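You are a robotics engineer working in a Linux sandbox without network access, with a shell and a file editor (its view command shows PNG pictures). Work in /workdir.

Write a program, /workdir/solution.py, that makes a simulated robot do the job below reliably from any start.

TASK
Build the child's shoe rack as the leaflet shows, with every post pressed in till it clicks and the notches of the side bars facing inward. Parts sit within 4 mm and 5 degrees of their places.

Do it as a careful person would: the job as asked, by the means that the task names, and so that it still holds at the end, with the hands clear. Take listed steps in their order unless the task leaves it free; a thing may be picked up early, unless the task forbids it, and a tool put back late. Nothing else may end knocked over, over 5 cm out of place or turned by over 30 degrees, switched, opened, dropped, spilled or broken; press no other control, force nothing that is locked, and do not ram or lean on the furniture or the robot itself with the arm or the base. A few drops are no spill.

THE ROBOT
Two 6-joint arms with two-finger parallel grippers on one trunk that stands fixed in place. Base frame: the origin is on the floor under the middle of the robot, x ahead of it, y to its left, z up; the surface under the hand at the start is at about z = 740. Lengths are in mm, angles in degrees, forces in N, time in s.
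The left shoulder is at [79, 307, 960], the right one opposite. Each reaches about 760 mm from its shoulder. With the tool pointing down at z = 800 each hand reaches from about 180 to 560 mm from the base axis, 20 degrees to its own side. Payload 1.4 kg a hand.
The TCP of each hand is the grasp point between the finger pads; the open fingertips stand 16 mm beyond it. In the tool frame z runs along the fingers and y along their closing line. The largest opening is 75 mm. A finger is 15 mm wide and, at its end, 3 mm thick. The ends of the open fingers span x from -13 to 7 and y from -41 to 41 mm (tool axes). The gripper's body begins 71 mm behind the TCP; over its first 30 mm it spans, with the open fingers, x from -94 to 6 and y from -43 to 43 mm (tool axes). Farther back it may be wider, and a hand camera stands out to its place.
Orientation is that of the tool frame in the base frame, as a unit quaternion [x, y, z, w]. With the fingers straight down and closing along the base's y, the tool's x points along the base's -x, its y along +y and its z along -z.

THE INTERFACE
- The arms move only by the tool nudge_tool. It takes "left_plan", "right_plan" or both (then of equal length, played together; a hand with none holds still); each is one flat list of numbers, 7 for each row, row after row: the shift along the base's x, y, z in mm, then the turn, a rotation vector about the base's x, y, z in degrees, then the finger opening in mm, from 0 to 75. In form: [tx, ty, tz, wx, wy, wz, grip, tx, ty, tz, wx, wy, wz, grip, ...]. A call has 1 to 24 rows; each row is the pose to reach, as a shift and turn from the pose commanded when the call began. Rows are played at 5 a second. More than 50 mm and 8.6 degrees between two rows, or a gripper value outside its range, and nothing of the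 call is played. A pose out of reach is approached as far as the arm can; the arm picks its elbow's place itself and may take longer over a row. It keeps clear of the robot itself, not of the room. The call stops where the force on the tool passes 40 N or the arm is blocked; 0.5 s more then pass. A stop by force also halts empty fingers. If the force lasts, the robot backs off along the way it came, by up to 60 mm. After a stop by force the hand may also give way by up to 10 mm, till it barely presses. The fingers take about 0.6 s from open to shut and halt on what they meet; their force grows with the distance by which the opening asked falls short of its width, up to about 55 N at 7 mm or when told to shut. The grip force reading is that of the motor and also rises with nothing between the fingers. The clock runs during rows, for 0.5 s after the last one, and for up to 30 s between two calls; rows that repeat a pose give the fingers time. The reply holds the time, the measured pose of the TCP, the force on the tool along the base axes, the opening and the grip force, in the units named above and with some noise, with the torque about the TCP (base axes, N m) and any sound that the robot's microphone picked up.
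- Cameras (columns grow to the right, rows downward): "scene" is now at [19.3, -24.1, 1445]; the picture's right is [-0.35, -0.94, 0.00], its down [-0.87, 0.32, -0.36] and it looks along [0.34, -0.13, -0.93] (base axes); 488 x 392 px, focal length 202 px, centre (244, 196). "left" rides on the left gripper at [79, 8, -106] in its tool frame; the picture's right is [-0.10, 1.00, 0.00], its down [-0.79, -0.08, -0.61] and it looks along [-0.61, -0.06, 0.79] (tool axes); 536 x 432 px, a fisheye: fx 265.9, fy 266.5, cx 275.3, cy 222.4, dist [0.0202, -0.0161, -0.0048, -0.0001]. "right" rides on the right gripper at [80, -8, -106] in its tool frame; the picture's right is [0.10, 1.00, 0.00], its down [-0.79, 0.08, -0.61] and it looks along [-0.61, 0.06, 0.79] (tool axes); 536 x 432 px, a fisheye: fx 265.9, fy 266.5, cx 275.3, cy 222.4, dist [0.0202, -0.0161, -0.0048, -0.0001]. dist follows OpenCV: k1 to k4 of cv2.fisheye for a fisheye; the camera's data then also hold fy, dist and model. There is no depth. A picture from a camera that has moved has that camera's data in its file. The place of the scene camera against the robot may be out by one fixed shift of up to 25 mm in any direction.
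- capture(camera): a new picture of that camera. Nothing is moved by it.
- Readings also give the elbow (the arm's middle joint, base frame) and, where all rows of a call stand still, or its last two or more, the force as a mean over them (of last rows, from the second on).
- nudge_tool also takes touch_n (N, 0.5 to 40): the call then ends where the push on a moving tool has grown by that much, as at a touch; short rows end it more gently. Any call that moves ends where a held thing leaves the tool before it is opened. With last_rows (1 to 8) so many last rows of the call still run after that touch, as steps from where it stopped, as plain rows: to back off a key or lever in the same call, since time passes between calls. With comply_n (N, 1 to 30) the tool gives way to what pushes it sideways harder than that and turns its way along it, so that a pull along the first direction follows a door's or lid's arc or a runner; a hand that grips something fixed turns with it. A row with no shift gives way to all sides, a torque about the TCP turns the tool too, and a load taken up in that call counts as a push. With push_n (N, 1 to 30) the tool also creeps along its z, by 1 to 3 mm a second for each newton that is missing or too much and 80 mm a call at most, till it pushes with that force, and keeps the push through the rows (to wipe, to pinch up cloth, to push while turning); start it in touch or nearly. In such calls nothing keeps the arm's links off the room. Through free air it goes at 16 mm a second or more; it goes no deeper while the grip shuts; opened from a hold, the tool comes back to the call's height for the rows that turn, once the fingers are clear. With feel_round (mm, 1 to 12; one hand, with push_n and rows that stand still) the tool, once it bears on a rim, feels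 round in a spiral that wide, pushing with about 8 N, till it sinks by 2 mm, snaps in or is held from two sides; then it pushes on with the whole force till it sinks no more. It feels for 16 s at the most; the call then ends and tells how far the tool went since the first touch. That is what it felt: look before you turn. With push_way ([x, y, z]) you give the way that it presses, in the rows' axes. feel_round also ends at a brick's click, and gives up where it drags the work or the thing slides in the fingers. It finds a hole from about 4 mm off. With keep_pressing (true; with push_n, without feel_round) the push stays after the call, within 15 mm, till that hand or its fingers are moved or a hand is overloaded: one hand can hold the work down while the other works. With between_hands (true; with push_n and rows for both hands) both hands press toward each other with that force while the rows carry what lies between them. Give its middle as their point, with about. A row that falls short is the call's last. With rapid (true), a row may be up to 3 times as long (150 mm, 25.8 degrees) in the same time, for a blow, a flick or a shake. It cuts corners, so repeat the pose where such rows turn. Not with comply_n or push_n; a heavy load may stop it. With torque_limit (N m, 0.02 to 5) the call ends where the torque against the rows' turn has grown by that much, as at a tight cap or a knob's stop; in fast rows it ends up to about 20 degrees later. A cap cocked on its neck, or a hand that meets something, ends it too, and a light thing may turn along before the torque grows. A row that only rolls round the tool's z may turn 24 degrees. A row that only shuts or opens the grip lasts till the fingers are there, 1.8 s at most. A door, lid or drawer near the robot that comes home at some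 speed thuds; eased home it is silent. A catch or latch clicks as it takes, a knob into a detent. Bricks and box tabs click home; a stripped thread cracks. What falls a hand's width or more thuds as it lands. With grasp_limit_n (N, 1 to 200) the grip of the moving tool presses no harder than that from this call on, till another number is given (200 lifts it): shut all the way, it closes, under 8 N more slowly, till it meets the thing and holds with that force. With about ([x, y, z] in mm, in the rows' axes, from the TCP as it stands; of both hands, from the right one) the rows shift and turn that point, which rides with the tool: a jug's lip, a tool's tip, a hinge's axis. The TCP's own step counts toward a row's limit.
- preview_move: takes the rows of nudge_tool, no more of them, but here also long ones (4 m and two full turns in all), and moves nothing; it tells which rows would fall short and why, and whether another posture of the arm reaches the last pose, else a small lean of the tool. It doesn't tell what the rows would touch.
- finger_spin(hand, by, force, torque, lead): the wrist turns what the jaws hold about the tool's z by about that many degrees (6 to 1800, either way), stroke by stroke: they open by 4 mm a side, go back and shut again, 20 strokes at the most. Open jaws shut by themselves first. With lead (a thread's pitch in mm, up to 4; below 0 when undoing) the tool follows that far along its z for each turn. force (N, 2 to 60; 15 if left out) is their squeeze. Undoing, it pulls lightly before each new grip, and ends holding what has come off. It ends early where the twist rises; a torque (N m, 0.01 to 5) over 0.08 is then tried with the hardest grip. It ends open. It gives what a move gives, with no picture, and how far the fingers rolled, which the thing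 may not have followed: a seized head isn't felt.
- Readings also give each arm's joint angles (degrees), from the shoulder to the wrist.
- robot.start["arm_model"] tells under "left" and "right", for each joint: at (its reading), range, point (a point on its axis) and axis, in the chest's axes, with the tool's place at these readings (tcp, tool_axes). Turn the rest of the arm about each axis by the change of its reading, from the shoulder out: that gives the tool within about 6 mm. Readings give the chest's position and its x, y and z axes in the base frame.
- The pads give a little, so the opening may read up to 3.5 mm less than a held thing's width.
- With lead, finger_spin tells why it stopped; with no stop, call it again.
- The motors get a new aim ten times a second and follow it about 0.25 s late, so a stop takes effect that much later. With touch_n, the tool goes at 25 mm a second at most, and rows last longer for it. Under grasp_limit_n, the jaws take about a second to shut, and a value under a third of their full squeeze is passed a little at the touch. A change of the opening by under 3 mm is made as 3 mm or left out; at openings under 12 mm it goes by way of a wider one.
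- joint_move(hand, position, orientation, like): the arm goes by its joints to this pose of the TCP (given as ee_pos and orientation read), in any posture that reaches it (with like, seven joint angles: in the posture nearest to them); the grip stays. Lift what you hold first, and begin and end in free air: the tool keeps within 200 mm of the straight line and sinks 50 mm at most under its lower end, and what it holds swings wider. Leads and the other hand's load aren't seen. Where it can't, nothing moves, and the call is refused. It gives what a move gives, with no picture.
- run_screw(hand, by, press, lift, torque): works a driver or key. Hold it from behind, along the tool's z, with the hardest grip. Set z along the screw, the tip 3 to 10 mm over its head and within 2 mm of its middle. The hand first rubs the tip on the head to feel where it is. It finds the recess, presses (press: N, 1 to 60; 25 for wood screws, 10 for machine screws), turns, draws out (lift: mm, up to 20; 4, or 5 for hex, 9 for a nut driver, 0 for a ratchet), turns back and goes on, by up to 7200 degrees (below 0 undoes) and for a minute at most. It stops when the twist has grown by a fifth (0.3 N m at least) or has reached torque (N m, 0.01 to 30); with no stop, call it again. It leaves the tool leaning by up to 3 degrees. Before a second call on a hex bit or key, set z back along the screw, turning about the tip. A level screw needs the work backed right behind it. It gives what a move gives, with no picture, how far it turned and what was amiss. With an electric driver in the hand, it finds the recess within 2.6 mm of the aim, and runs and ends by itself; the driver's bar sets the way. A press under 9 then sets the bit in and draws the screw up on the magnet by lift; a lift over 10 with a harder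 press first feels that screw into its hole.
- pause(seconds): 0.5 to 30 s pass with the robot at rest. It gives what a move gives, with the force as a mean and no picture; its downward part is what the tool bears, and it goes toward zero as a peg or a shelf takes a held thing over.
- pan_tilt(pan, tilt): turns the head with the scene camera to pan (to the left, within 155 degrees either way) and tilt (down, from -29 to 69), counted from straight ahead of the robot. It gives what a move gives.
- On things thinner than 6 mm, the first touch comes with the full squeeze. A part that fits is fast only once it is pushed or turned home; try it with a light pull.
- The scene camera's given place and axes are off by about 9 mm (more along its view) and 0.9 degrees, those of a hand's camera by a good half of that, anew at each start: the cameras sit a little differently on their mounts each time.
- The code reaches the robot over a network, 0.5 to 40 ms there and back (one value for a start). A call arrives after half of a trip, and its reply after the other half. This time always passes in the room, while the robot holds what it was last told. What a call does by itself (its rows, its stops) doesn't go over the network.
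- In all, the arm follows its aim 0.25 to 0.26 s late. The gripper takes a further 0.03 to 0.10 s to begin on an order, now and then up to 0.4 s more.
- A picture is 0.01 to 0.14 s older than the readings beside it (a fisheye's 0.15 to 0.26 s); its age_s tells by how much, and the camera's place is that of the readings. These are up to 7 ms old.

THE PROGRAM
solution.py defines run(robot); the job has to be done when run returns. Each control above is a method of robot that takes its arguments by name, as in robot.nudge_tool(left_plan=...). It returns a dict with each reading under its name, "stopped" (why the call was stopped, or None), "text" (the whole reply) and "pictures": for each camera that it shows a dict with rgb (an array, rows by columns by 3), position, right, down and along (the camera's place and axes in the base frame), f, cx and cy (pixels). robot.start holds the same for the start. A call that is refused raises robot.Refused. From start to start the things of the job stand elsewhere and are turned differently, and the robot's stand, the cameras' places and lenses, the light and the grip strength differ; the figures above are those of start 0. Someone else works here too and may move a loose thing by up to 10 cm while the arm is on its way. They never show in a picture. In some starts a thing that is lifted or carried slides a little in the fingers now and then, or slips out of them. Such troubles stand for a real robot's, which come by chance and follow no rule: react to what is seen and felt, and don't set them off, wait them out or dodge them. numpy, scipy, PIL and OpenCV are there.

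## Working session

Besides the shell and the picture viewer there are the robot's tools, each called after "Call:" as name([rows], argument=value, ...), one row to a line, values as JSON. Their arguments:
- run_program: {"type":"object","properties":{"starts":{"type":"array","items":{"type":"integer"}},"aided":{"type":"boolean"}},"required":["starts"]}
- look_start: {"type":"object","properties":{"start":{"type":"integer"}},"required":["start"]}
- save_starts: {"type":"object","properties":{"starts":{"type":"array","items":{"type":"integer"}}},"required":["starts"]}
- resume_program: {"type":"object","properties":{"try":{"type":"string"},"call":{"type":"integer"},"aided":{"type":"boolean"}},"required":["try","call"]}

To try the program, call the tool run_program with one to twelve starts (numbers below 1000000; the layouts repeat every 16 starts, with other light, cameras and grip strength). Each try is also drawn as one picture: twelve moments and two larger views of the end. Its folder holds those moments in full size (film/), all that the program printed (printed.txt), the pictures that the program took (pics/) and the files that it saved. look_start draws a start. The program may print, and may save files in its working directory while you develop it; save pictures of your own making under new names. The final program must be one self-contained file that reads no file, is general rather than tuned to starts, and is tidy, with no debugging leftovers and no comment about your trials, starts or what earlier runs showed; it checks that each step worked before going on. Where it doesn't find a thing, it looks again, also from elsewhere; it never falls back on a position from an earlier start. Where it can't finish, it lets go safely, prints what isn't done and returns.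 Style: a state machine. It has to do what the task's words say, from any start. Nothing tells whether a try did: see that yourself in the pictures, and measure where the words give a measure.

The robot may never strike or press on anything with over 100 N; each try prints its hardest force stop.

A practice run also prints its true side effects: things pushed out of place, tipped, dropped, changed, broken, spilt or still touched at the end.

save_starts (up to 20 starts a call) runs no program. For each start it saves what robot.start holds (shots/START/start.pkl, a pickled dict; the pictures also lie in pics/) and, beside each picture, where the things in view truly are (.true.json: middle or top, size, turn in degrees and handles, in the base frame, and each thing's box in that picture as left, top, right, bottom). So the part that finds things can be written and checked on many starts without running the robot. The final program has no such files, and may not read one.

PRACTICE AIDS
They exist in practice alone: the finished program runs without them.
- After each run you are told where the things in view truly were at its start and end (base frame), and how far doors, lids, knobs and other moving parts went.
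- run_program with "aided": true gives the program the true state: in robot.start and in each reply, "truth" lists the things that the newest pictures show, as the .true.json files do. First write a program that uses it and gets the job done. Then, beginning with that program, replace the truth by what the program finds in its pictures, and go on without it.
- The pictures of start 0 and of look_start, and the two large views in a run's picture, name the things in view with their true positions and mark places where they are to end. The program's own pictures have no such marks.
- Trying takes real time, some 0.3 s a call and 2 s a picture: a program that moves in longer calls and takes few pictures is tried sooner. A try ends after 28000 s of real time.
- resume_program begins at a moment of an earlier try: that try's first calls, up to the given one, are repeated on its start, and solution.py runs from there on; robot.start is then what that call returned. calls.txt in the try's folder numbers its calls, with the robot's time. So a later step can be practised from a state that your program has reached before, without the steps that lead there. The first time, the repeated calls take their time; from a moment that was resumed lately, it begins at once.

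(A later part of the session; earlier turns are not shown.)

Call:
run_program(starts=[55,71,22,27,29,31,34,35,37,44,46,32], aided=true)

```text
start 55: the program ran to its end; ended at 1159 s after 717 calls; force stops 0; side effects: none; picture: runs/029_start55/film.png
truly, at the start (base frame, mm): bottom shelf middle [424.0, -10.0, 753.0], turned -86.0 degrees; middle side bar middle [275.0, 436.0, 760.0], turned -180.0 degrees; middle side bar middle [320.0, 252.0, 760.0], turned 90.0 degrees; rack rail middle [272.0, -37.0, 746.0], turned -89.0 degrees; rack rail middle [375.0, -299.0, 758.0], turned 0.0 degrees; rack rail middle [375.0, -339.0, 758.0], turned 0.0 degrees; top side bar middle [301.0, 304.0, 759.0], turned -86.0 degrees; top side bar middle [332.0, 209.0, 759.0], turned 91.0 degrees; rack rail middle [375.0, -379.0, 758.0], turned 0.0 degrees; rack rail middle [375.0, -419.0, 758.0], turned 0.0 degrees; rack rail middle [375.0, -459.0, 758.0], turned 0.0 degrees; rack post middle [483.0, 396.0, 807.0], turned -95.0 degrees; rack post middle [478.0, 346.0, 807.0], turned -95.0 degrees; rack post middle [473.0, 297.0, 807.0], turned -95.0 degrees; rack post middle [468.0, 247.0, 807.0], turned -95.0 degrees; rack post middle [532.0, 391.0, 807.0], turned -95.0 degrees
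truly, at the end (base frame, mm): bottom shelf middle [424.0, -10.0, 753.0], turned -86.0 degrees; middle side bar middle [414.0, 145.0, 868.0], turned -87.0 degrees; middle side bar middle [434.0, -165.0, 868.0], turned 94.0 degrees; rack rail middle [384.0, -13.0, 996.0], turned -86.0 degrees; rack rail middle [464.0, -8.0, 874.0], turned 94.0 degrees; rack rail middle [424.0, -12.0, 996.0], turned 94.0 degrees; top side bar middle [434.0, -165.0, 989.0], turned 94.0 degrees; top side bar middle [414.0, 145.0, 989.0], turned -87.0 degrees; rack rail middle [464.0, -9.0, 996.0], turned 94.0 degrees; rack rail middle [424.0, -11.0, 874.0], turned 94.0 degrees; rack rail middle [384.0, -13.0, 874.0], turned 94.0 degrees; rack post middle [362.0, -169.0, 807.0], turned 169.0 degrees; rack post middle [342.0, 140.0, 807.0], turned -131.0 degrees; rack post middle [506.0, -160.0, 807.0], turned 109.0 degrees; rack post middle [486.0, 149.0, 807.0], turned -71.0 degrees; rack post middle [362.0, -169.0, 929.0], turned -101.0 degrees
upper near right post: stopped in row 7 (left hand): the arm was blocked; the commanded pose is now the measured one
The rack is built.
calls 717 real 2247 {'preview_move': 138, 'preview_move n': 112, 'nudge_tool': 1428, 'nudge_tool n': 372, 'capture': 295, 'capture n': 123, 'pause': 169, 'pause n': 110}

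start 71: the program ran to its end; ended at 1120 s after 727 calls; force stops 0; side effects: none; picture: runs/029_start71/film.png
truly, at the start (base frame, mm): bottom shelf middle [424.0, -10.0, 753.0], turned -86.0 degrees; middle side bar middle [275.0, 436.0, 760.0], turned -180.0 degrees; middle side bar middle [320.0, 252.0, 760.0], turned 90.0 degrees; rack rail middle [272.0, -37.0, 746.0], turned -89.0 degrees; rack rail middle [375.0, -299.0, 758.0], turned 0.0 degrees; rack rail middle [375.0, -339.0, 758.0], turned 0.0 degrees; top side bar middle [301.0, 304.0, 759.0], turned -86.0 degrees; top side bar middle [332.0, 209.0, 759.0], turned 91.0 degrees; rack rail middle [375.0, -379.0, 758.0], turned 0.0 degrees; rack rail middle [375.0, -419.0, 758.0], turned 0.0 degrees; rack rail middle [375.0, -459.0, 758.0], turned 0.0 degrees; rack post middle [483.0, 396.0, 807.0], turned -95.0 degrees; rack post middle [478.0, 346.0, 807.0], turned -95.0 degrees; rack post middle [473.0, 297.0, 807.0], turned -95.0 degrees; rack post middle [468.0, 247.0, 807.0], turned -95.0 degrees; rack post middle [532.0, 391.0, 807.0], turned -95.0 degrees
truly, at the end (base frame, mm): bottom shelf middle [424.0, -10.0, 753.0], turned -86.0 degrees; middle side bar middle [434.0, -165.0, 868.0], turned 94.0 degrees; middle side bar middle [414.0, 145.0, 868.0], turned -86.0 degrees; rack rail middle [385.0, -14.0, 996.0], turned -86.0 degrees; rack rail middle [464.0, -9.0, 874.0], turned 94.0 degrees; rack rail middle [424.0, -12.0, 996.0], turned 94.0 degrees; top side bar middle [414.0, 146.0, 989.0], turned -87.0 degrees; top side bar middle [435.0, -166.0, 989.0], turned 94.0 degrees; rack rail middle [464.0, -9.0, 996.0], turned 94.0 degrees; rack rail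 middle [425.0, -11.0, 874.0], turned 94.0 degrees; rack rail middle [385.0, -14.0, 874.0], turned 94.0 degrees; rack post middle [362.0, -169.0, 807.0], turned 168.0 degrees; rack post middle [343.0, 140.0, 807.0], turned -132.0 degrees; rack post middle [506.0, -160.0, 807.0], turned 79.0 degrees; rack post middle [486.0, 149.0, 807.0], turned -86.0 degrees; rack post middle [362.0, -170.0, 929.0], turned 168.0 degrees
upper near right post: stopped in row 6 (left hand): the arm was blocked; the commanded pose is now the measured one
The rack is built.
calls 727 real 2138 {'preview_move': 122, 'preview_move n': 120, 'nudge_tool': 1404, 'nudge_tool n': 374, 'capture': 283, 'capture n': 123, 'pause': 165, 'pause n': 110}

start 22: the program ran to its end; ended at 1168 s after 744 calls; force stops 0; side effects: none; picture: runs/029_start22/film.png
truly, at the start (base frame, mm): bottom shelf middle [494.0, 57.0, 753.0], turned -91.0 degrees; middle side bar middle [428.0, 493.0, 760.0], turned 84.0 degrees; middle side bar middle [331.0, 82.0, 760.0], turned 167.0 degrees; rack rail middle [475.0, -159.0, 758.0], turned 0.0 degrees; rack rail middle [475.0, -199.0, 758.0], turned 0.0 degrees; rack rail middle [475.0, -239.0, 758.0], turned 0.0 degrees; top side bar middle [393.0, 428.0, 759.0], turned -97.0 degrees; top side bar middle [399.0, 326.0, 759.0], turned -64.0 degrees; rack rail middle [475.0, -279.0, 758.0], turned 0.0 degrees; rack rail middle [475.0, -319.0, 758.0], turned 0.0 degrees; rack rail middle [475.0, -359.0, 758.0], turned 0.0 degrees; rack post middle [571.0, 427.0, 807.0], turned -90.0 degrees; rack post middle [571.0, 377.0, 807.0], turned -90.0 degrees; rack post middle [571.0, 327.0, 807.0], turned -90.0 degrees; rack post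 middle [571.0, 277.0, 807.0], turned -90.0 degrees; rack post middle [621.0, 427.0, 807.0], turned -90.0 degrees
truly, at the end (base frame, mm): bottom shelf middle [494.0, 57.0, 753.0], turned -91.0 degrees; middle side bar middle [490.0, -98.0, 868.0], turned 89.0 degrees; middle side bar middle [497.0, 212.0, 868.0], turned -91.0 degrees; rack rail middle [494.0, 55.0, 996.0], turned 88.0 degrees; rack rail middle [494.0, 57.0, 874.0], turned 89.0 degrees; rack rail middle [454.0, 56.0, 996.0], turned 88.0 degrees; top side bar middle [498.0, 213.0, 989.0], turned -91.0 degrees; top side bar middle [490.0, -99.0, 989.0], turned 89.0 degrees; rack rail middle [534.0, 55.0, 996.0], turned 89.0 degrees; rack rail middle [534.0, 56.0, 874.0], turned 89.0 degrees; rack rail middle [454.0, 58.0, 874.0], turned 89.0 degrees; rack post middle [418.0, -96.0, 807.0], turned -106.0 degrees; rack post middle [426.0, 214.0, 807.0], turned -92.0 degrees; rack post middle [562.0, -100.0, 807.0], turned 177.0 degrees; rack post middle [569.0, 210.0, 807.0], turned -165.0 degrees; rack post middle [569.0, 210.0, 929.0], turned -31.0 degrees
lower far left post, fit: the post and its seat are not seen well enough
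upper far right post, fit: the post and its seat are not seen well enough
right top bar, fit: the top bar doesn't go in
The rack is built.
calls 744 real 2291 {'preview_move': 117, 'preview_move n': 110, 'nudge_tool': 1526, 'nudge_tool n': 382, 'capture': 302, 'capture n': 133, 'pause': 186, 'pause n': 119}

start 27: the program ran to its end; ended at 991 s after 631 calls; force stops 0; side effects: none; picture: runs/029_start27/film.png
truly, at the start (base frame, mm): bottom shelf middle [469.0, -39.0, 753.0], turned -70.0 degrees; middle side bar middle [411.0, 423.0, 760.0], turned -61.0 degrees; middle side bar middle [428.0, 253.0, 760.0], turned 85.0 degrees; rack rail middle [460.0, -282.0, 758.0], turned 1.0 degrees; rack rail middle [461.0, -322.0, 758.0], turned 1.0 degrees; rack rail middle [462.0, -362.0, 758.0], turned 1.0 degrees; top side bar middle [395.0, 314.0, 759.0], turned -82.0 degrees; top side bar middle [419.0, 197.0, 759.0], turned 91.0 degrees; rack rail middle [463.0, -402.0, 758.0], turned 1.0 degrees; rack rail middle [463.0, -442.0, 758.0], turned 1.0 degrees; rack rail middle [464.0, -482.0, 758.0], turned 1.0 degrees; rack post middle [593.0, 373.0, 807.0], turned -104.0 degrees; rack post middle [581.0, 324.0, 807.0], turned -104.0 degrees; rack post middle [569.0, 276.0, 807.0], turned -104.0 degrees; rack post middle [557.0, 227.0, 807.0], turned -104.0 degrees; rack post middle [641.0, 361.0, 807.0], turned -104.0 degrees
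truly, at the end (base frame, mm): bottom shelf middle [469.0, -39.0, 753.0], turned -70.0 degrees; middle side bar middle [416.0, 106.0, 868.0], turned -70.0 degrees; middle side bar middle [522.0, -185.0, 868.0], turned 110.0 degrees; rack rail middle [507.0, -27.0, 996.0], turned 110.0 degrees; rack rail middle [506.0, -26.0, 874.0], turned -70.0 degrees; rack rail middle [469.0, -41.0, 996.0], turned 110.0 degrees; top side bar middle [416.0, 107.0, 989.0], turned -70.0 degrees; top side bar middle [522.0, -185.0, 989.0], turned 110.0 degrees; rack rail middle [431.0, -53.0, 996.0], turned 110.0 degrees; rack rail middle [469.0, -40.0, 874.0], turned 110.0 degrees; rack rail middle [431.0, -54.0, 874.0], turned 110.0 degrees; rack post middle [454.0, -209.0, 807.0], turned 154.0 degrees; rack post middle [348.0, 82.0, 807.0], turned -160.0 degrees; rack post middle [589.0, -160.0, 807.0], turned 155.0 degrees; rack post middle [454.0, -210.0, 929.0], turned 36.0 degrees; rack post middle [348.0, 82.0, 929.0], turned -175.0 degrees
upper far rail, lay: the right arm finds no free way
The rack is built.
calls 631 real 1953 {'preview_move': 115, 'preview_move n': 96, 'nudge_tool': 1282, 'nudge_tool n': 324, 'capture': 259, 'capture n': 112, 'pause': 154, 'pause n': 99}

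start 29: the program ran to its end; ended at 990 s after 624 calls; force stops 0; side effects: none; picture: runs/029_start29/film.png
truly, at the start (base frame, mm): bottom shelf middle [487.0, -35.0, 753.0], turned -91.0 degrees; middle side bar middle [409.0, 396.0, 760.0], turned -98.0 degrees; middle side bar middle [417.0, 204.0, 760.0], turned 98.0 degrees; rack rail middle [471.0, -276.0, 758.0], turned -1.0 degrees; rack rail middle [470.0, -316.0, 758.0], turned -1.0 degrees; rack rail middle [469.0, -356.0, 758.0], turned -1.0 degrees; top side bar middle [387.0, 326.0, 759.0], turned -88.0 degrees; top side bar middle [347.0, -8.0, 759.0], turned -16.0 degrees; rack rail middle [468.0, -396.0, 758.0], turned -1.0 degrees; rack rail middle [467.0, -436.0, 758.0], turned -1.0 degrees; rack rail middle [466.0, -476.0, 758.0], turned -1.0 degrees; rack post middle [556.0, 348.0, 807.0], turned -76.0 degrees; rack post middle [568.0, 300.0, 807.0], turned -76.0 degrees; rack post middle [580.0, 251.0, 807.0], turned -76.0 degrees; rack post middle [592.0, 202.0, 807.0], turned -76.0 degrees; rack post middle [605.0, 360.0, 807.0], turned -76.0 degrees
truly, at the end (base frame, mm): bottom shelf middle [487.0, -34.0, 753.0], turned -91.0 degrees; middle side bar middle [490.0, 121.0, 868.0], turned -91.0 degrees; middle side bar middle [484.0, -189.0, 868.0], turned 89.0 degrees; rack rail middle [527.0, -35.0, 874.0], turned 89.0 degrees; rack rail middle [487.0, -35.0, 874.0], turned 89.0 degrees; rack rail middle [446.0, -35.0, 996.0], turned 89.0 degrees; top side bar middle [490.0, 122.0, 989.0], turned -91.0 degrees; top side bar middle [484.0, -190.0, 989.0], turned 89.0 degrees; rack rail middle [486.0, -35.0, 996.0], turned 89.0 degrees; rack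 rail middle [447.0, -34.0, 874.0], turned 89.0 degrees; rack rail middle [526.0, -35.0, 996.0], turned 89.0 degrees; rack post middle [562.0, 120.0, 807.0], turned -46.0 degrees; rack post middle [556.0, -190.0, 807.0], turned 45.0 degrees; rack post middle [418.0, 123.0, 807.0], turned -77.0 degrees; rack post middle [412.0, -187.0, 807.0], turned -31.0 degrees; rack post middle [562.0, 120.0, 929.0], turned -92.0 degrees
lower near right post: stopped in row 6 (left hand): the arm was blocked; the commanded pose is now the measured one
upper near right post: stopped in row 6 (left hand): the arm was blocked; the commanded pose is now the measured one
The rack is built.
calls 624 real 1994 {'preview_move': 92, 'preview_move n': 95, 'nudge_tool': 1370, 'nudge_tool n': 330, 'capture': 255, 'capture n': 106, 'pause': 157, 'pause n': 93}

start 31: the program ran to its end; ended at 1143 s after 718 calls; force stops 0; side effects: none; picture: runs/029_start31/film.png
truly, at the start (base frame, mm): bottom shelf middle [375.0, 3.0, 753.0], turned -80.0 degrees; middle side bar middle [278.0, 487.0, 760.0], turned -53.0 degrees; middle side bar middle [310.0, 297.0, 760.0], turned 109.0 degrees; rack rail middle [364.0, -230.0, 758.0], turned 1.0 degrees; rack rail middle [364.0, -270.0, 758.0], turned 1.0 degrees; rack rail middle [365.0, -310.0, 758.0], turned 1.0 degrees; top side bar middle [321.0, 384.0, 759.0], turned 87.0 degrees; top side bar middle [321.0, 222.0, 759.0], turned 92.0 degrees; rack rail middle [365.0, -350.0, 758.0], turned 1.0 degrees; rack rail middle [366.0, -390.0, 758.0], turned 1.0 degrees; rack rail middle [367.0, -430.0, 758.0], turned 1.0 degrees; rack post middle [497.0, 386.0, 807.0], turned -105.0 degrees; rack post middle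 [484.0, 338.0, 807.0], turned -105.0 degrees; rack post middle [470.0, 290.0, 807.0], turned -105.0 degrees; rack post middle [457.0, 241.0, 807.0], turned -105.0 degrees; rack post middle [545.0, 373.0, 807.0], turned -105.0 degrees
truly, at the end (base frame, mm): bottom shelf middle [375.0, 3.0, 753.0], turned -80.0 degrees; middle side bar middle [349.0, 155.0, 868.0], turned -80.0 degrees; middle side bar middle [401.0, -150.0, 868.0], turned 100.0 degrees; rack rail middle [375.0, 2.0, 996.0], turned 100.0 degrees; rack rail middle [375.0, 2.0, 874.0], turned 100.0 degrees; rack rail middle [335.0, -3.0, 996.0], turned 100.0 degrees; top side bar middle [349.0, 156.0, 989.0], turned -80.0 degrees; top side bar middle [401.0, -150.0, 989.0], turned 100.0 degrees; rack rail middle [415.0, 9.0, 996.0], turned 100.0 degrees; rack rail middle [415.0, 9.0, 874.0], turned 100.0 degrees; rack rail middle [336.0, -5.0, 874.0], turned 100.0 degrees; rack post middle [330.0, -162.0, 807.0], turned 130.0 degrees; rack post middle [278.0, 144.0, 807.0], turned -110.0 degrees; rack post middle [472.0, -138.0, 807.0], turned 144.0 degrees; rack post middle [420.0, 168.0, 807.0], turned -140.0 degrees; rack post middle [330.0, -162.0, 929.0], turned -110.0 degrees
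lower far right post: stopped in row 6 (left hand): the arm was blocked; the commanded pose is now the measured one
upper far left post, pick: the top bar has been moved
upper far right post: stopped in row 6 (left hand): the arm was blocked; the commanded pose is now the measured one
upper near right post, fit: the post doesn't go in
The rack is built.
calls 718 real 2186 {'preview_move': 122, 'preview_move n': 103, 'nudge_tool': 1458, 'nudge_tool n': 391, 'capture': 282, 'capture n': 119, 'pause': 156, 'pause n': 105}

start 34: the program ran to its end; ended at 1108 s after 700 calls; force stops 0; side effects: none; picture: runs/029_start34/film.png
truly, at the start (base frame, mm): bottom shelf middle [369.0, 33.0, 753.0], turned -86.0 degrees; middle side bar middle [289.0, 489.0, 760.0], turned 66.0 degrees; middle side bar middle [244.0, 280.0, 760.0], turned 72.0 degrees; rack rail middle [324.0, -202.0, 758.0], turned -2.0 degrees; rack rail middle [323.0, -242.0, 758.0], turned -2.0 degrees; rack rail middle [322.0, -282.0, 758.0], turned -2.0 degrees; top side bar middle [242.0, 396.0, 759.0], turned -85.0 degrees; top side bar middle [214.0, 43.0, 759.0], turned -1.0 degrees; rack rail middle [321.0, -322.0, 758.0], turned -2.0 degrees; rack rail middle [319.0, -362.0, 758.0], turned -2.0 degrees; rack rail middle [318.0, -402.0, 758.0], turned -2.0 degrees; rack post middle [440.0, 428.0, 807.0], turned -98.0 degrees; rack post middle [433.0, 379.0, 807.0], turned -98.0 degrees; rack post middle [427.0, 329.0, 807.0], turned -98.0 degrees; rack post middle [420.0, 280.0, 807.0], turned -98.0 degrees; rack post middle [490.0, 421.0, 807.0], turned -98.0 degrees
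truly, at the end (base frame, mm): bottom shelf middle [369.0, 33.0, 753.0], turned -86.0 degrees; middle side bar middle [359.0, 187.0, 868.0], turned -86.0 degrees; middle side bar middle [378.0, -122.0, 868.0], turned 94.0 degrees; rack rail middle [369.0, 31.0, 996.0], turned 93.0 degrees; rack rail middle [369.0, 32.0, 874.0], turned 94.0 degrees; rack rail middle [329.0, 28.0, 996.0], turned 94.0 degrees; top side bar middle [379.0, -123.0, 989.0], turned 94.0 degrees; top side bar middle [359.0, 189.0, 989.0], turned -86.0 degrees; rack rail middle [409.0, 36.0, 996.0], turned 94.0 degrees; rack rail middle [409.0, 34.0, 874.0], turned 94.0 degrees; rack rail middle [329.0, 30.0, 874.0], turned 94.0 degrees; rack post middle [307.0, -127.0, 807.0], turned -176.0 degrees; rack post middle [287.0, 183.0, 807.0], turned -101.0 degrees; rack post middle [451.0, -117.0, 807.0], turned -131.0 degrees; rack post middle [431.0, 192.0, 807.0], turned -146.0 degrees; rack post middle [307.0, -127.0, 929.0], turned -87.0 degrees
lower near right post, fit: the post and its seat are not seen well enough
upper far right post: stopped in row 8 (left hand): the arm was blocked; the commanded pose is now the measured one
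The rack is built.
calls 700 real 2149 {'preview_move': 151, 'preview_move n': 123, 'nudge_tool': 1401, 'nudge_tool n': 360, 'capture': 258, 'capture n': 115, 'pause': 148, 'pause n': 102}

start 35: the program ran to its end; ended at 1160 s after 710 calls; force stops 0; side effects: none; picture: runs/029_start35/film.png
truly, at the start (base frame, mm): bottom shelf middle [451.0, -72.0, 753.0], turned -100.0 degrees; middle side bar middle [449.0, 381.0, 760.0], turned 29.0 degrees; middle side bar middle [415.0, 200.0, 760.0], turned 97.0 degrees; rack rail middle [475.0, -308.0, 758.0], turned 0.0 degrees; rack rail middle [475.0, -348.0, 758.0], turned 0.0 degrees; rack rail middle [475.0, -388.0, 758.0], turned 0.0 degrees; top side bar middle [677.0, 175.0, 759.0], turned -10.0 degrees; top side bar middle [414.0, 143.0, 759.0], turned 88.0 degrees; rack rail middle [475.0, -428.0, 758.0], turned 0.0 degrees; rack rail middle [475.0, -468.0, 758.0], turned 0.0 degrees; rack rail middle [475.0, -508.0, 758.0], turned 0.0 degrees; rack post middle [559.0, 310.0, 807.0], turned -92.0 degrees; rack post middle [558.0, 260.0, 807.0], turned -92.0 degrees; rack post middle [556.0, 210.0, 807.0], turned -92.0 degrees; rack post middle [554.0, 160.0, 807.0], turned -92.0 degrees; rack post middle [609.0, 308.0, 807.0], turned -92.0 degrees
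truly, at the end (base frame, mm): bottom shelf middle [451.0, -72.0, 753.0], turned -100.0 degrees; middle side bar middle [479.0, 80.0, 868.0], turned -100.0 degrees; middle side bar middle [424.0, -225.0, 868.0], turned 80.0 degrees; rack rail middle [451.0, -73.0, 996.0], turned 80.0 degrees; rack rail middle [491.0, -81.0, 874.0], turned 80.0 degrees; rack rail middle [411.0, -66.0, 996.0], turned 80.0 degrees; top side bar middle [479.0, 81.0, 989.0], turned -100.0 degrees; top side bar middle [423.0, -226.0, 989.0], turned 80.0 degrees; rack rail middle [490.0, -81.0, 996.0], turned 80.0 degrees; rack rail middle [451.0, -73.0, 874.0], turned 80.0 degrees; rack rail middle [411.0, -66.0, 874.0], turned 80.0 degrees; rack post middle [550.0, 68.0, 807.0], turned -161.0 degrees; rack post middle [353.0, -212.0, 807.0], turned 125.0 degrees; rack post middle [408.0, 93.0, 807.0], turned -101.0 degrees; rack post middle [494.0, -237.0, 807.0], turned -40.0 degrees; rack post middle [550.0, 68.0, 929.0], turned -100.0 degrees
lower far left post, fit: the post doesn't go in
lower near left post, pick: the post is not where it was
lower near right post: stopped in row 6 (left hand): the arm was blocked; the commanded pose is now the measured one
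left top bar, pick: the top bar has been moved
The rack is built.
calls 710 real 2240 {'preview_move': 130, 'preview_move n': 103, 'nudge_tool': 1451, 'nudge_tool n': 373, 'capture': 296, 'capture n': 124, 'pause': 173, 'pause n': 110}

start 37: the program ran to its end; ended at 1189 s after 769 calls; force stops 0; side effects: none; picture: runs/029_start37/film.png
truly, at the start (base frame, mm): bottom shelf middle [317.0, -78.0, 753.0], turned -106.0 degrees; middle side bar middle [240.0, 380.0, 760.0], turned 159.0 degrees; middle side bar middle [246.0, 206.0, 760.0], turned 90.0 degrees; rack rail middle [325.0, -309.0, 758.0], turned 0.0 degrees; rack rail middle [325.0, -349.0, 758.0], turned 0.0 degrees; rack rail middle [325.0, -389.0, 758.0], turned 0.0 degrees; top side bar middle [271.0, 262.0, 759.0], turned -94.0 degrees; top side bar middle [261.0, 150.0, 759.0], turned -85.0 degrees; rack rail middle [325.0, -429.0, 758.0], turned 0.0 degrees; rack rail middle [325.0, -469.0, 758.0], turned 0.0 degrees; rack rail middle [325.0, -509.0, 758.0], turned 0.0 degrees; rack post middle [458.0, 329.0, 807.0], turned -104.0 degrees; rack post middle [445.0, 280.0, 807.0], turned -104.0 degrees; rack post middle [433.0, 232.0, 807.0], turned -104.0 degrees; rack post middle [421.0, 183.0, 807.0], turned -104.0 degrees; rack post middle [506.0, 317.0, 807.0], turned -104.0 degrees
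truly, at the end (base frame, mm): bottom shelf middle [319.0, -78.0, 753.0], turned -106.0 degrees; middle side bar middle [277.0, -228.0, 868.0], turned 74.0 degrees; middle side bar middle [361.0, 71.0, 868.0], turned -106.0 degrees; rack rail middle [356.0, -90.0, 996.0], turned 74.0 degrees; rack rail middle [358.0, -90.0, 874.0], turned 74.0 degrees; rack rail middle [279.0, -69.0, 996.0], turned 74.0 degrees; top side bar middle [277.0, -228.0, 989.0], turned 74.0 degrees; top side bar middle [361.0, 71.0, 989.0], turned -106.0 degrees; rack rail middle [318.0, -79.0, 996.0], turned 74.0 degrees; rack rail middle [319.0, -80.0, 874.0], turned 74.0 degrees; rack rail middle [281.0, -69.0, 874.0], turned 74.0 degrees; rack post middle [208.0, -208.0, 807.0], turned -6.0 degrees; rack post middle [430.0, 52.0, 929.0], turned -105.0 degrees; rack post middle [291.0, 90.0, 807.0], turned -120.0 degrees; rack post middle [430.0, 52.0, 807.0], turned 179.0 degrees; rack post middle [208.0, -209.0, 929.0], turned 164.0 degrees
lower near right post: a move fell short
lower near right post, secure: the post hasn't clicked
lower near right post: a move fell short
lower near right post, secure: the post hasn't clicked
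lower near right post: a move fell short
lower near right post: a move fell short
The rack is built.
calls 769 real 2248 {'preview_move': 150, 'preview_move n': 138, 'nudge_tool': 1440, 'nudge_tool n': 390, 'capture': 294, 'capture n': 128, 'pause': 174, 'pause n': 113}

start 44: the program ran to its end; ended at 981 s after 641 calls; force stops 0; side effects: none; picture: runs/029_start44/film.png
truly, at the start (base frame, mm): bottom shelf middle [351.0, 36.0, 753.0], turned 96.0 degrees; middle side bar middle [273.0, 462.0, 760.0], turned 21.0 degrees; middle side bar middle [236.0, 295.0, 760.0], turned 91.0 degrees; rack rail middle [316.0, -216.0, 758.0], turned 0.0 degrees; rack rail middle [316.0, -256.0, 758.0], turned 0.0 degrees; rack rail middle [316.0, -296.0, 758.0], turned 0.0 degrees; top side bar middle [257.0, 347.0, 759.0], turned -87.0 degrees; top side bar middle [270.0, 242.0, 759.0], turned 90.0 degrees; rack rail middle [316.0, -336.0, 758.0], turned 0.0 degrees; rack rail middle [315.0, -376.0, 758.0], turned 0.0 degrees; rack rail middle [315.0, -416.0, 758.0], turned 0.0 degrees; rack post middle [401.0, 416.0, 807.0], turned -90.0 degrees; rack post middle [402.0, 366.0, 807.0], turned -90.0 degrees; rack post middle [402.0, 316.0, 807.0], turned -90.0 degrees; rack post middle [402.0, 266.0, 807.0], turned -90.0 degrees; rack post middle [451.0, 416.0, 807.0], turned -90.0 degrees
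truly, at the end (base frame, mm): bottom shelf middle [351.0, 36.0, 753.0], turned 96.0 degrees; middle side bar middle [334.0, 190.0, 868.0], turned -84.0 degrees; middle side bar middle [367.0, -118.0, 868.0], turned 96.0 degrees; rack rail middle [311.0, 31.0, 874.0], turned 96.0 degrees; rack rail middle [350.0, 35.0, 874.0], turned 96.0 degrees; rack rail middle [310.0, 30.0, 996.0], turned 96.0 degrees; top side bar middle [367.0, -119.0, 989.0], turned 96.0 degrees; top side bar middle [334.0, 191.0, 989.0], turned -84.0 degrees; rack rail middle [350.0, 34.0, 996.0], turned 96.0 degrees; rack rail middle [390.0, 40.0, 874.0], turned 96.0 degrees; rack rail middle [391.0, 39.0, 996.0], turned 96.0 degrees; rack post middle [296.0, -126.0, 807.0], turned -158.0 degrees; rack post middle [439.0, -110.0, 807.0], turned -128.0 degrees; rack post middle [405.0, 198.0, 807.0], turned -98.0 degrees; rack post middle [262.0, 183.0, 807.0], turned -83.0 degrees; rack post middle [405.0, 199.0, 929.0], turned -98.0 degrees
lower near left post: a move fell short
lower near right post, fit: the post and its seat are not seen well enough
upper far left post, pick: the top bar has been moved
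upper far right post: stopped in row 6 (left hand): the arm was blocked; the commanded pose is now the measured one
The rack is built.
calls 641 real 1993 {'preview_move': 115, 'preview_move n': 108, 'nudge_tool': 1326, 'nudge_tool n': 332, 'capture': 255, 'capture n': 107, 'pause': 151, 'pause n': 94}

start 46: the program ran to its end; ended at 1133 s after 674 calls; force stops 0; side effects: none; picture: runs/029_start46/film.png
truly, at the start (base frame, mm): bottom shelf middle [438.0, 10.0, 753.0], turned -91.0 degrees; middle side bar middle [616.0, 365.0, 760.0], turned -178.0 degrees; middle side bar middle [353.0, 329.0, 760.0], turned 83.0 degrees; rack rail middle [417.0, -223.0, 758.0], turned 0.0 degrees; rack rail middle [417.0, -263.0, 758.0], turned 0.0 degrees; rack rail middle [417.0, -303.0, 758.0], turned 0.0 degrees; top side bar middle [363.0, 391.0, 759.0], turned -96.0 degrees; top side bar middle [370.0, 214.0, 759.0], turned 86.0 degrees; rack rail middle [417.0, -343.0, 758.0], turned 0.0 degrees; rack rail middle [418.0, -383.0, 758.0], turned 0.0 degrees; rack rail middle [418.0, -423.0, 758.0], turned 0.0 degrees; rack post middle [496.0, 401.0, 807.0], turned -84.0 degrees; rack post middle [501.0, 351.0, 807.0], turned -84.0 degrees; rack post middle [506.0, 301.0, 807.0], turned -84.0 degrees; rack post middle [511.0, 251.0, 807.0], turned -84.0 degrees; rack post middle [546.0, 405.0, 807.0], turned -84.0 degrees
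truly, at the end (base frame, mm): bottom shelf middle [438.0, 9.0, 753.0], turned -91.0 degrees; middle side bar middle [440.0, 164.0, 868.0], turned -91.0 degrees; middle side bar middle [434.0, -146.0, 868.0], turned 89.0 degrees; rack rail middle [437.0, 9.0, 996.0], turned 89.0 degrees; rack rail middle [397.0, 8.0, 874.0], turned 89.0 degrees; rack rail middle [397.0, 11.0, 996.0], turned 89.0 degrees; top side bar middle [441.0, 164.0, 989.0], turned -91.0 degrees; top side bar middle [434.0, -147.0, 989.0], turned 89.0 degrees; rack rail middle [477.0, 7.0, 996.0], turned 89.0 degrees; rack rail middle [477.0, 7.0, 874.0], turned 89.0 degrees; rack rail middle [437.0, 8.0, 874.0], turned 89.0 degrees; rack post middle [512.0, 162.0, 929.0], turned -91.0 degrees; rack post middle [506.0, -148.0, 929.0], turned 75.0 degrees; rack post middle [368.0, 165.0, 929.0], turned -91.0 degrees; rack post middle [362.0, -145.0, 929.0], turned -61.0 degrees; rack post middle [513.0, 162.0, 807.0], turned -61.0 degrees
lower far right post: stopped in row 7 (left hand): the arm was blocked; the commanded pose is now the measured one
left middle bar, pick: the middle bar has been moved
The rack is built.
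calls 674 real 2260 {'preview_move': 159, 'preview_move n': 104, 'nudge_tool': 1480, 'nudge_tool n': 363, 'capture': 258, 'capture n': 110, 'pause': 162, 'pause n': 97}

start 32: the program ran to its end; ended at 1052 s after 648 calls; force stops 0; side effects: none; picture: runs/029_start32/film.png
truly, at the start (base frame, mm): bottom shelf middle [357.0, -115.0, 753.0], turned -89.0 degrees; middle side bar middle [251.0, 298.0, 760.0], turned -92.0 degrees; middle side bar middle [241.0, 139.0, 760.0], turned 96.0 degrees; rack rail middle [325.0, -359.0, 758.0], turned 0.0 degrees; rack rail middle [325.0, -399.0, 758.0], turned 0.0 degrees; rack rail middle [325.0, -439.0, 758.0], turned 0.0 degrees; top side bar middle [241.0, 204.0, 759.0], turned -85.0 degrees; top side bar middle [287.0, 86.0, 759.0], turned 88.0 degrees; rack rail middle [325.0, -479.0, 758.0], turned 0.0 degrees; rack rail middle [325.0, -519.0, 758.0], turned 0.0 degrees; rack rail middle [325.0, -559.0, 758.0], turned 0.0 degrees; rack post middle [415.0, 274.0, 807.0], turned -87.0 degrees; rack post middle [417.0, 224.0, 807.0], turned -87.0 degrees; rack post middle [420.0, 174.0, 807.0], turned -87.0 degrees; rack post middle [422.0, 124.0, 807.0], turned -87.0 degrees; rack post middle [464.0, 276.0, 807.0], turned -87.0 degrees
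truly, at the end (base frame, mm): bottom shelf middle [357.0, -115.0, 753.0], turned -89.0 degrees; middle side bar middle [354.0, 40.0, 868.0], turned -89.0 degrees; middle side bar middle [360.0, -270.0, 868.0], turned 91.0 degrees; rack rail middle [317.0, -117.0, 874.0], turned 91.0 degrees; rack rail middle [357.0, -116.0, 874.0], turned 91.0 degrees; rack rail middle [317.0, -117.0, 996.0], turned 91.0 degrees; top side bar middle [360.0, -271.0, 989.0], turned 91.0 degrees; top side bar middle [355.0, 40.0, 989.0], turned -89.0 degrees; rack rail middle [357.0, -116.0, 996.0], turned 91.0 degrees; rack rail middle [397.0, -116.0, 874.0], turned 91.0 degrees; rack rail middle [397.0, -115.0, 996.0], turned 91.0 degrees; rack post middle [426.0, 41.0, 807.0], turned -149.0 degrees; rack post middle [282.0, 38.0, 807.0], turned -89.0 degrees; rack post middle [288.0, -272.0, 807.0], turned -28.0 degrees; rack post middle [432.0, -269.0, 807.0], turned -89.0 degrees; rack post middle [426.0, 41.0, 929.0], turned -134.0 degrees
The rack is built.
calls 648 real 2058 {'preview_move': 145, 'preview_move n': 113, 'nudge_tool': 1348, 'nudge_tool n': 338, 'capture': 245, 'capture n': 105, 'pause': 145, 'pause n': 92}
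```

```bash
cd /workdir; cp -r src src_bak_029; grep -n "lower near right post\|out of reach\|heard\|TROUBLE" runs/029_start37/trace.txt | sed -n 4,40p | cut -c1-260; grep -n "out of reach" runs/029_start44/trace.txt | cut -c1-260; ls runs/029_start37/film | head -20
```

```text
167:#172 pick: lower near right post ('left', 9.6, array([451. , 333. , 846.9]), array([ 0.2, -0.8, -0.6]))
174:#180 carry: lower near right post 
175:#180 hand_over: lower near right post ('left', 17.9, array([ 280.7,   34.2, 1085.2]), array([ 0.6, -0.3, -0.7]))
186:#198 carry: lower near right post 
187:#198 fit: lower near right post ('right', 13.4, array([ 189.4, -204.9,  846.8]), array([ 0.5, -0.2, -0.9]))
210:#218 secure: lower near right post 
212:      #219 t=337 right 6 rows [ 203.  -195.9  853. ] F [-2.5  2.2 13.5] w 14.4 right hand out of reach, approached as far as the arm can: row 3 (row 3: the arm would meet the robot's body; short by 15.0 mm and 3.0 degrees)
214:  TROUBLE the post hasn't clicked
215:#220 recover: lower near right post 
217:#221 choose: lower near right post 
218:#221 review: lower near right post 
222:#225 choose: lower near right post 
223:#225 carry: lower near right post 
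224:#225 fit: lower near right post ('right', 12.3, array([ 195.3, -206.2,  847.6]), array([ 0.5, -0.1, -0.9]))
242:#238 secure: lower near right post 
244:      #239 t=364 right 6 rows [ 204.2 -197.2  853.2] F [-0.3  1.8 10.8] w 14.4 right hand out of reach, approached as far as the arm can: row 3 (row 3: the arm would meet the robot's body; short by 15.0 mm and 3.0 degrees)
246:  TROUBLE the post hasn't clicked
247:#240 recover: lower near right post 
249:#241 choose: lower near right post 
250:#241 review: lower near right post 
254:#245 choose: lower near right post 
255:#245 carry: lower near right post 
256:#245 fit: lower near right post ('right', 12.3, array([ 198.9, -207.8,  846.3]), array([ 0.5, -0.1, -0.9]))
283:#264 secure: lower near right post 
285:      #265 t=398 right 6 rows [ 209.  -197.9  851.4] F [ 0.  -0.8 14.9] w 14.7 right hand out of reach, approached as far as the arm can: row 3 (row 3: the arm would meet the robot's body; short by 6.0 mm and 1.0 degrees)
291:#271 choose: lower near right post 
292:#271 press: lower near right post 
300:      #283 t=419 right 6 rows [ 200.9 -199.5  850.1] F [ 0.1 -0.5 13.5] w 14.7 right hand out of reach, approached as far as the arm can: row 4 (row 4: the arm would meet the robot's body; short by 11.0 mm and 2.0 degrees)
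304:#287 choose: lower near right post 
305:#287 press: lower near right post 
313:      #298 t=442 left 6 rows [ 208.6 -207.5  842.7] F [ 3.1 -3.1 19.2] w 14.7 heard: snap
317:#302 choose: lower near right post 
555:      #510 t=781 left 6 rows [423.1  50.7 966.7] F [-0.7 -0.6 17.4] w 14.7 heard: snap
590:      #539 t=826 right 6 rows [ 338.2 -259.   957.9] F [ 1.9  0.3 17. ] w 14.7 heard: snap
625:      #568 t=872 left 6 rows [289.1  93.6 963.7] F [-1.4  1.  17.7] w 14.7 heard: snap
665:      #602 t=926 left 6 rows [ 208.8 -199.9  964.5] F [-0.8  1.5 15.1] w 14.7 heard: snap
130:      #127 t=186 left 6 rows [253.4 185.6 841.1] F [ 3.3 -1.7 13.1] w 14.7 left hand out of reach, approached as far as the arm can: row 2 (row 2: the arm would meet the robot's body; short by 3.0 mm and 1.0 degrees) | heard: snap
00_0s.png
01_31s.png
02_82s.png
03_125s.png
04_184s.png
05_290s.png
06_401s.png
07_620s.png
08_730s.png
09_858s.png
10_1061s.png
11_1189s.png
```

View /workdir/runs/029_start37/film.png

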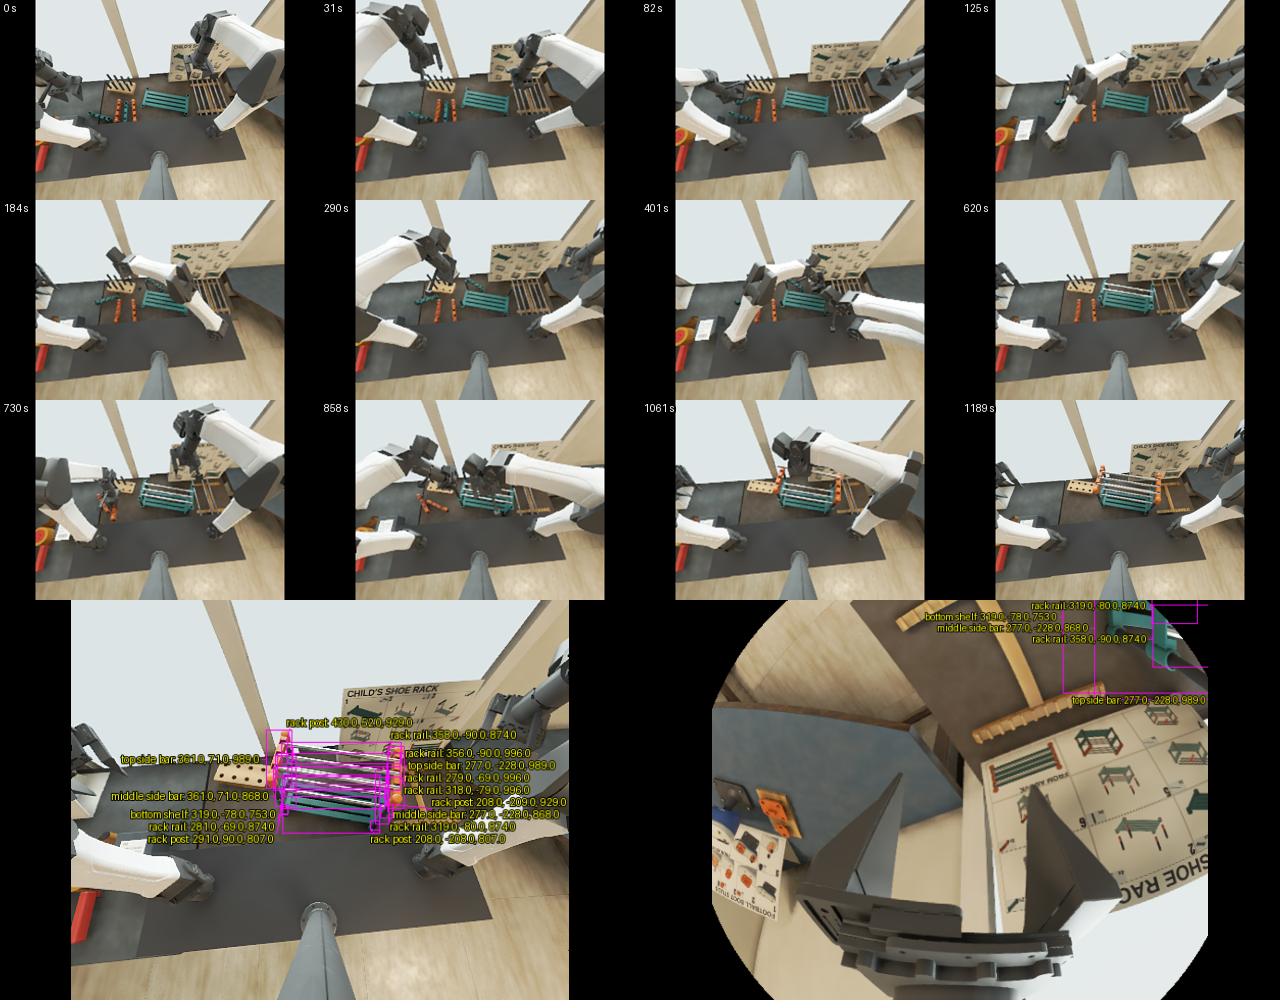

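```bash
cd /workdir && cat > dev/t123.py <<'E'
from common import *
import glob
def parts(job,hand,T,F=24):
    kin=job.belief.kin[hand]; q=kin.inverse(T); aim=q-F*kin.jacobian(q,T[:3,3])[2]/Arm.STIFFNESS
    B=job.room.body(hand,aim,36); balls=B[:-LINK_BALLS]; d=(Room.trunk(balls[:,:3])-balls[:,3])
    return np.array([job.room.own_gap(hand,aim,B),d.min()+12,kin.margin(aim)]).round(),d.argmin()-len(d)
def actual(job,hand,arm):
    kin=arm.kin; q=arm.q; b=job.belief
    bend,band=arm.bend(q,b.tool(hand)[:3,3],-16*UP),arm.band(q); aim=q+arm.middle+bend+np.clip(2*bend/band,-1,1)*band
    guard,room=hand_balls(WIDE); c=apply(kin.forward(aim),guard[:,:3]); s=Room.trunk(c+10*UP)-guard[:,3]-6-2*room
    return s[:-7].min().round(), (Room.trunk(c)-guard[:,3])[-1].round()
for run,ns in (('29.37',(218,238,264)),('29.44',(126,))):
  for n in ns:
    job=snap(run,n,'secure'); m=job.move; print(run,n,m.hand,parts(job,m.hand,m.tool),actual(job,m.hand,job.arms[m.hand]))
for n in (271,287):
    job=snap('29.37',n,'press')
    job=load_obj([e for e in events(job.folder) if number(e)>n+10 and 'choose' in e][0]); m=job.move; print(n,m.hand,'%.1f'%m.cost,m.tool[:3,3],m.tool[:3,2],m.tool[:3,0],parts(job,m.hand,m.tool))
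job=snap('29.37',172,'pick'); part=job.move.part; G=GRASPS[POST]; place=job.belief.shelf.pose@job.seat.pose
for hand in HANDS:
    cost,T=job.planner.options(hand,part,G,[place,place@turn('y',180)],'press')
    for e,g in sorted(np.argwhere(np.isfinite(cost)).tolist(),key=lambda i:cost[tuple(i)])[:8]:
        print(hand,e,g,'%.1f'%cost[e,g],T[e,g][:3,3],T[e,g][:3,2],T[e,g][:3,0],parts(job,hand,T[e,g]))
E
python dev/t123.py; sed -n 9,40p src/g_plan.py
```

```text
29.37 218 right (array([-49., -19.,  14.]), np.int64(-56)) (np.float64(-22.0), np.float64(14.0))
29.37 238 right (array([-46., -15.,  14.]), np.int64(-56)) (np.float64(-23.0), np.float64(14.0))
29.37 264 right (array([-46., -13.,  14.]), np.int64(-56)) (np.float64(-17.0), np.float64(18.0))
def pinch(point, azimuth, tilt, depth):
    """A hand that has the point on the middle line of its pads, this far beyond the TCP."""
    return tool(point, azimuth, tilt) @ at(6 - 0.4 * depth, 0, -depth)


def rod_grasps(opening, rows):
    return [Grasp(flip @ pinch([0, 0, along], 0, tilt, depth), opening, cost, True)
            for along, tilt, depth, cost in rows for flip in (np.eye(4), turn("y", 180))]


def bar_grasps(opening, rows):
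    return [Grasp(turn("z", side) @ at(0, 0, 21) @ turn("y", roll) @ pinch([0, along, 0], 90, tilt, depth),
                  opening, cost, not roll)
            for along, tilt, roll, depth, cost in rows for side in (0, 180)]


BAR_GRASPS = bar_grasps(38, [
    (0, 0, 0, 4, 0.1), (0, 15, 0, 4, 0), (0, 30, 0, 4, 0.3), (0, 45, 0, 4, 1), (0, -15, 0, 4, 0.6),
    (-21, 0, 0, 4, 0.8), (-21, 30, 0, 4, 0.8), (21, 0, 0, 4, 0.8), (-46, 15, 0, 4, 2), (-46, 45, 0, 4, 3.5),
    *[(along, tilt, 0, 8, 1.2) for along in (-21, 0, 21) for tilt in (-20, -10, 0)], (33, -8, 0, 8, 2), (33, 8, 0, 8, 2),
    *[(0, tilt, side * roll, 9, roll / 6) for tilt in (0, 20) for roll in (15, 26, 37) for side in (-1, 1)]])
BAR_GRASPS += bar_grasps(27, [(along, tilt, 0, 10, 3.5) for along in (-21, 0, 21) for tilt in (-15, 10)])
BAR_GRASPS += bar_grasps(44, [(along, tilt, roll, 10, 2) for roll in (-90, 90) for along, tilt in
                              ((-48, 45), (-48, 25), (-48, 0), (-21, 35), (0, 50), (21, 35), (21, -15), (48, -20))])
GRASPS = {
    POST: rod_grasps(36, [(42, 30, 0, 0), (42, 43, 0, 0.5), (42, 15, 0, 0.8), (33, 62, 9, 3), (33, 90, 9, 5),
                          (-33, 90, 9, 5), (33, -55, 9, 4)]),
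    RAIL: rod_grasps(30, [(0, 90, 6, 0), (0, 70, 6, 0.5), (0, 110, 6, 0.5), (45, 90, 6, 1), (45, 70, 6, 1.3),
                          (-45, 90, 6, 1), (0, 90, 10.5, 1.5), (45, 80, 10.5, 2.5), (-45, 90, 10.5, 2.5)]),
    MIDDLE_BAR: BAR_GRASPS, TOP_BAR: BAR_GRASPS}

Traceback (most recent call last):
  File "/workdir/dev/t123.py", line 14, in <module>
    job=snap(run,n,'secure'); m=job.move; print(run,n,m.hand,parts(job,m.hand,m.tool),actual(job,m.hand,job.arms[m.hand]))
  File "/workdir/dev/common.py", line 34, in snap
    job=load_obj(f[0])
                 ~^^^
IndexError: list index out of range
```

```bash
cd /workdir && sed -i "s/,('29.44',(126,))):/,):/" dev/t123.py && python dev/t123.py | tail -n +4 | sed 's/np.int64//'
```

```text
271 right 13.6 [ 190.13 -207.29  847.62] [ 0.24 -0.07 -0.97] [-0.93  0.27 -0.26] (array([-25.,  -5.,  19.]), (-53))
287 left 9.8 [ 200.88 -205.11  847.24] [-0.72 -0.39 -0.57] [-0.5  -0.27  0.82] (array([30., 35., 19.]), (-1))
left 1 13 5.2 [ 199.39 -202.92  847.17] [-0.72 -0.39 -0.57] [-0.5  -0.27  0.82] (array([26., 34., 19.]), (-1))
left 0 12 5.2 [ 199.39 -202.92  847.17] [-0.72 -0.39 -0.57] [-0.5  -0.27  0.82] (array([26., 34., 19.]), (-1))
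left 1 7 39.0 [ 200.71 -199.55  842.14] [-0.65 -0.6  -0.47] [ 0.34  0.32 -0.88] (array([-19.,  19.,  44.]), (-67))
left 0 6 39.0 [ 200.71 -199.55  842.14] [-0.65 -0.6  -0.47] [ 0.34  0.32 -0.88] (array([-19.,  19.,  44.]), (-67))
right 0 4 12.1 [ 188.31 -205.56  847.52] [ 0.26 -0.01 -0.97] [-0.97  0.03 -0.26] (array([-20.,  -3.,  18.]), (-53))
right 1 5 12.1 [ 188.31 -205.56  847.52] [ 0.26 -0.01 -0.97] [-0.97  0.03 -0.26] (array([-20.,  -3.,  18.]), (-53))
right 1 1 13.6 [ 189.13 -204.24  846.07] [ 0.48 -0.15 -0.87] [-0.83  0.25 -0.5 ] (array([-50., -19.,  13.]), (-56))
right 0 0 13.6 [ 189.13 -204.24  846.07] [ 0.48 -0.15 -0.87] [-0.83  0.25 -0.5 ] (array([-50., -19.,  13.]), (-56))
right 1 13 44.6 [ 198.21 -210.12  847.18] [-0.56  0.6  -0.57] [-0.39  0.42  0.82] (array([85., 65., 48.]), (-1))
right 0 12 44.6 [ 198.21 -210.12  847.18] [-0.56  0.6  -0.57] [-0.39  0.42  0.82] (array([85., 65., 48.]), (-1))
```

```bash
cd /workdir && cat > dev/x.py <<'E'
from ed import sub
sub('src/e_room.py',
'''    def is_barred(self, hand, q, opening):
        """Whether the robot would not even aim at these postures."""
''',
'''    def leeway(self, hand, q, opening):
        """How far these postures are from those that the robot would not even aim at."""
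''',
'''        return np.minimum(gaps, self.belief.kin[hand].margin(q)) < 0
''',
'''        return np.minimum(gaps, 4 * self.belief.kin[hand].margin(q))
''')
sub('src/g_plan.py',
'''                cost[i] += 12 * self.room.is_barred(hand, q[0, i] - 24 * lever / Arm.STIFFNESS, opening)
''',
'''                leeway = self.room.leeway(hand, q[0, i] - 24 * lever / Arm.STIFFNESS, opening)
                cost[i] += (leeway < 0) * (9 - 0.35 * leeway)
''')
sub('src/h_job.py',
'''        if seat.presses >= 3:
            print(f"{seat.name}: pressed three times, but it is not sure that it is home")
''',
'''        if seat.presses >= (5 if seat.kind is POST else 3):
            print(f"{seat.name}: pressed again and again, but it is not sure that it is home")
''',
'''        self.push_home(move.hand)
        self.let_go(move, -UP)
        return "choose"
''',
'''        self.push_home(move.hand)
        if not seat.done:
            self.planner.shun(move, 4)
        self.let_go(move, -UP)
        return "choose"
''')
E
(cd dev && python x.py); grep -n "def margin" -A8 src/*.py | cut -d- -f3- ; cat src/a_geometry.py | sed -n 1,60p; cat build.py
```

```text
src/a_geometry.py:226:    def margin(self, q, elbow=22):
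        """Distance to the nearest end of a joint's range, in degrees; the elbow is to stay bent by the given angle."""
        limits = self.limits.copy()
        limits[2, 0] = elbow * DEG
        return np.nan_to_num(np.minimum(q - limits[:, 0], limits[:, 1] - q).min(-1) / DEG, nan=-90.0)
"""Builds the child's shoe rack with two soft arms and their hand cameras.

Lengths are in mm, forces in N and angles in radians unless a name or a call says degrees.
Poses are 4 x 4 matrices in the base frame; small changes of pose are twists (shift, turn).
"""
import collections
import contextlib
import functools
import itertools
import re

import cv2
import numpy as np
from scipy.ndimage import gaussian_filter1d, maximum_filter, uniform_filter1d
from scipy.optimize import linear_sum_assignment
from scipy.sparse.csgraph import dijkstra
from scipy.spatial.transform import Rotation

HANDS = ("left", "right")
OTHER = {"left": "right", "right": "left"}
TABLE = 740.0
DEG = np.pi / 180
UP = np.array([0.0, 0.0, 1.0])


class Trouble(Exception):
    """A step did not work; the state machine decides what to try next."""


class NoWay(Trouble):
    """An arm can't get to a pose; nothing has been touched."""


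# ---------------------------------------------------------------- geometry

def norm(v):
    return np.linalg.norm(v, axis=-1)


def unit(v):
    v = np.asarray(v, float)
    return v / (norm(v)[..., None] + 1e-12)


def hat(w):
    return np.array([[0, -w[2], w[1]], [w[2], 0, -w[0]], [-w[1], w[0], 0.0]])


def expm(w):
    angle = np.sqrt(w[0] ** 2 + w[1] ** 2 + w[2] ** 2)
    if angle < 1e-12:
        return np.eye(3)
    K = hat(np.asarray(w) / angle)
    return np.eye(3) + np.sin(angle) * K + (1 - np.cos(angle)) * K @ K


def logm(R):
    return Rotation.from_matrix(R).as_rotvec()


"""Joins src/*.py into one file.  usage: build.py OUT [extra files appended]"""
import glob,sys
parts=[open(f).read().strip('\n') for f in sorted(glob.glob('/workdir/src/[a-z]_*.py'))+sys.argv[2:]]
open(sys.argv[1],'w').write('\n\n\n'.join(parts)+'\n')
```

```bash
cd /workdir && timeout 500 python dev/fake.py 0 5 12 2>&1 | tail -6 | cut -c1-200; python build.py solution.py; python -c "import ast;ast.parse(open('solution.py').read())"; wc solution.py; awk 'length>130' solution.py | wc -l; grep -n "environ\|__import__\|pickle\|open(" solution.py | head
```

```text
The rack is built.
L5 95s calls 319 pics 102 rows 2877 worst (1, 'pick', 'upper middle rail', 'right') Mpl7 sl Mpl13 sl Ppl0 fl0 Ppr1 fr0 Ppl0 fl0 Ppl12 hl fr4 Mpl1 fl0 Mpr2 fr0 Rpr1 lr Rpr1 lr Rpr2 lr v11 v11 v11 v11 v
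The rack is built.
L12 99s calls 294 pics 96 rows 2644 worst (-5, 'pick', 'right top bar', 'right') Mpl9 sl Ppl0 fl0 Ppl1 fl1 Ppl0 fl0 Ppl1 fl1 Mpl1 fl0 Mpl4 fl1 Rpr2 lr Rpr1 lr Rpr1 lr v11 v11 v11 v11 v11 v11 Tpl11 sl 
MB 511
  2751  17910 143050 solution.py
1
```

```bash
cd /workdir && awk 'length>130 {print FILENAME": "FNR": "$0}' src/*.py; cat > dev/x.py <<'E'
from ed import sub
sub('src/d_sight.py',
'''        """The shift of a rail along itself to the ends of its bright line; and how much a gap, or no clear end, tells against it."""
''',
'''        """The shift of a rail along itself to the ends of its bright line; and how far gaps or blurred ends speak against it."""
''')
E
(cd dev && python x.py); awk 'length>130 {print FILENAME": "FNR": "$0}' src/*.py; python build.py solution.py; md5sum solution.py
```

```text
src/d_sight.py: 500:         """The shift of a rail along itself to the ends of its bright line; and how much a gap, or no clear end, tells against it."""
a08a99c12de4ae01212dd63af320ea4f  solution.py
```

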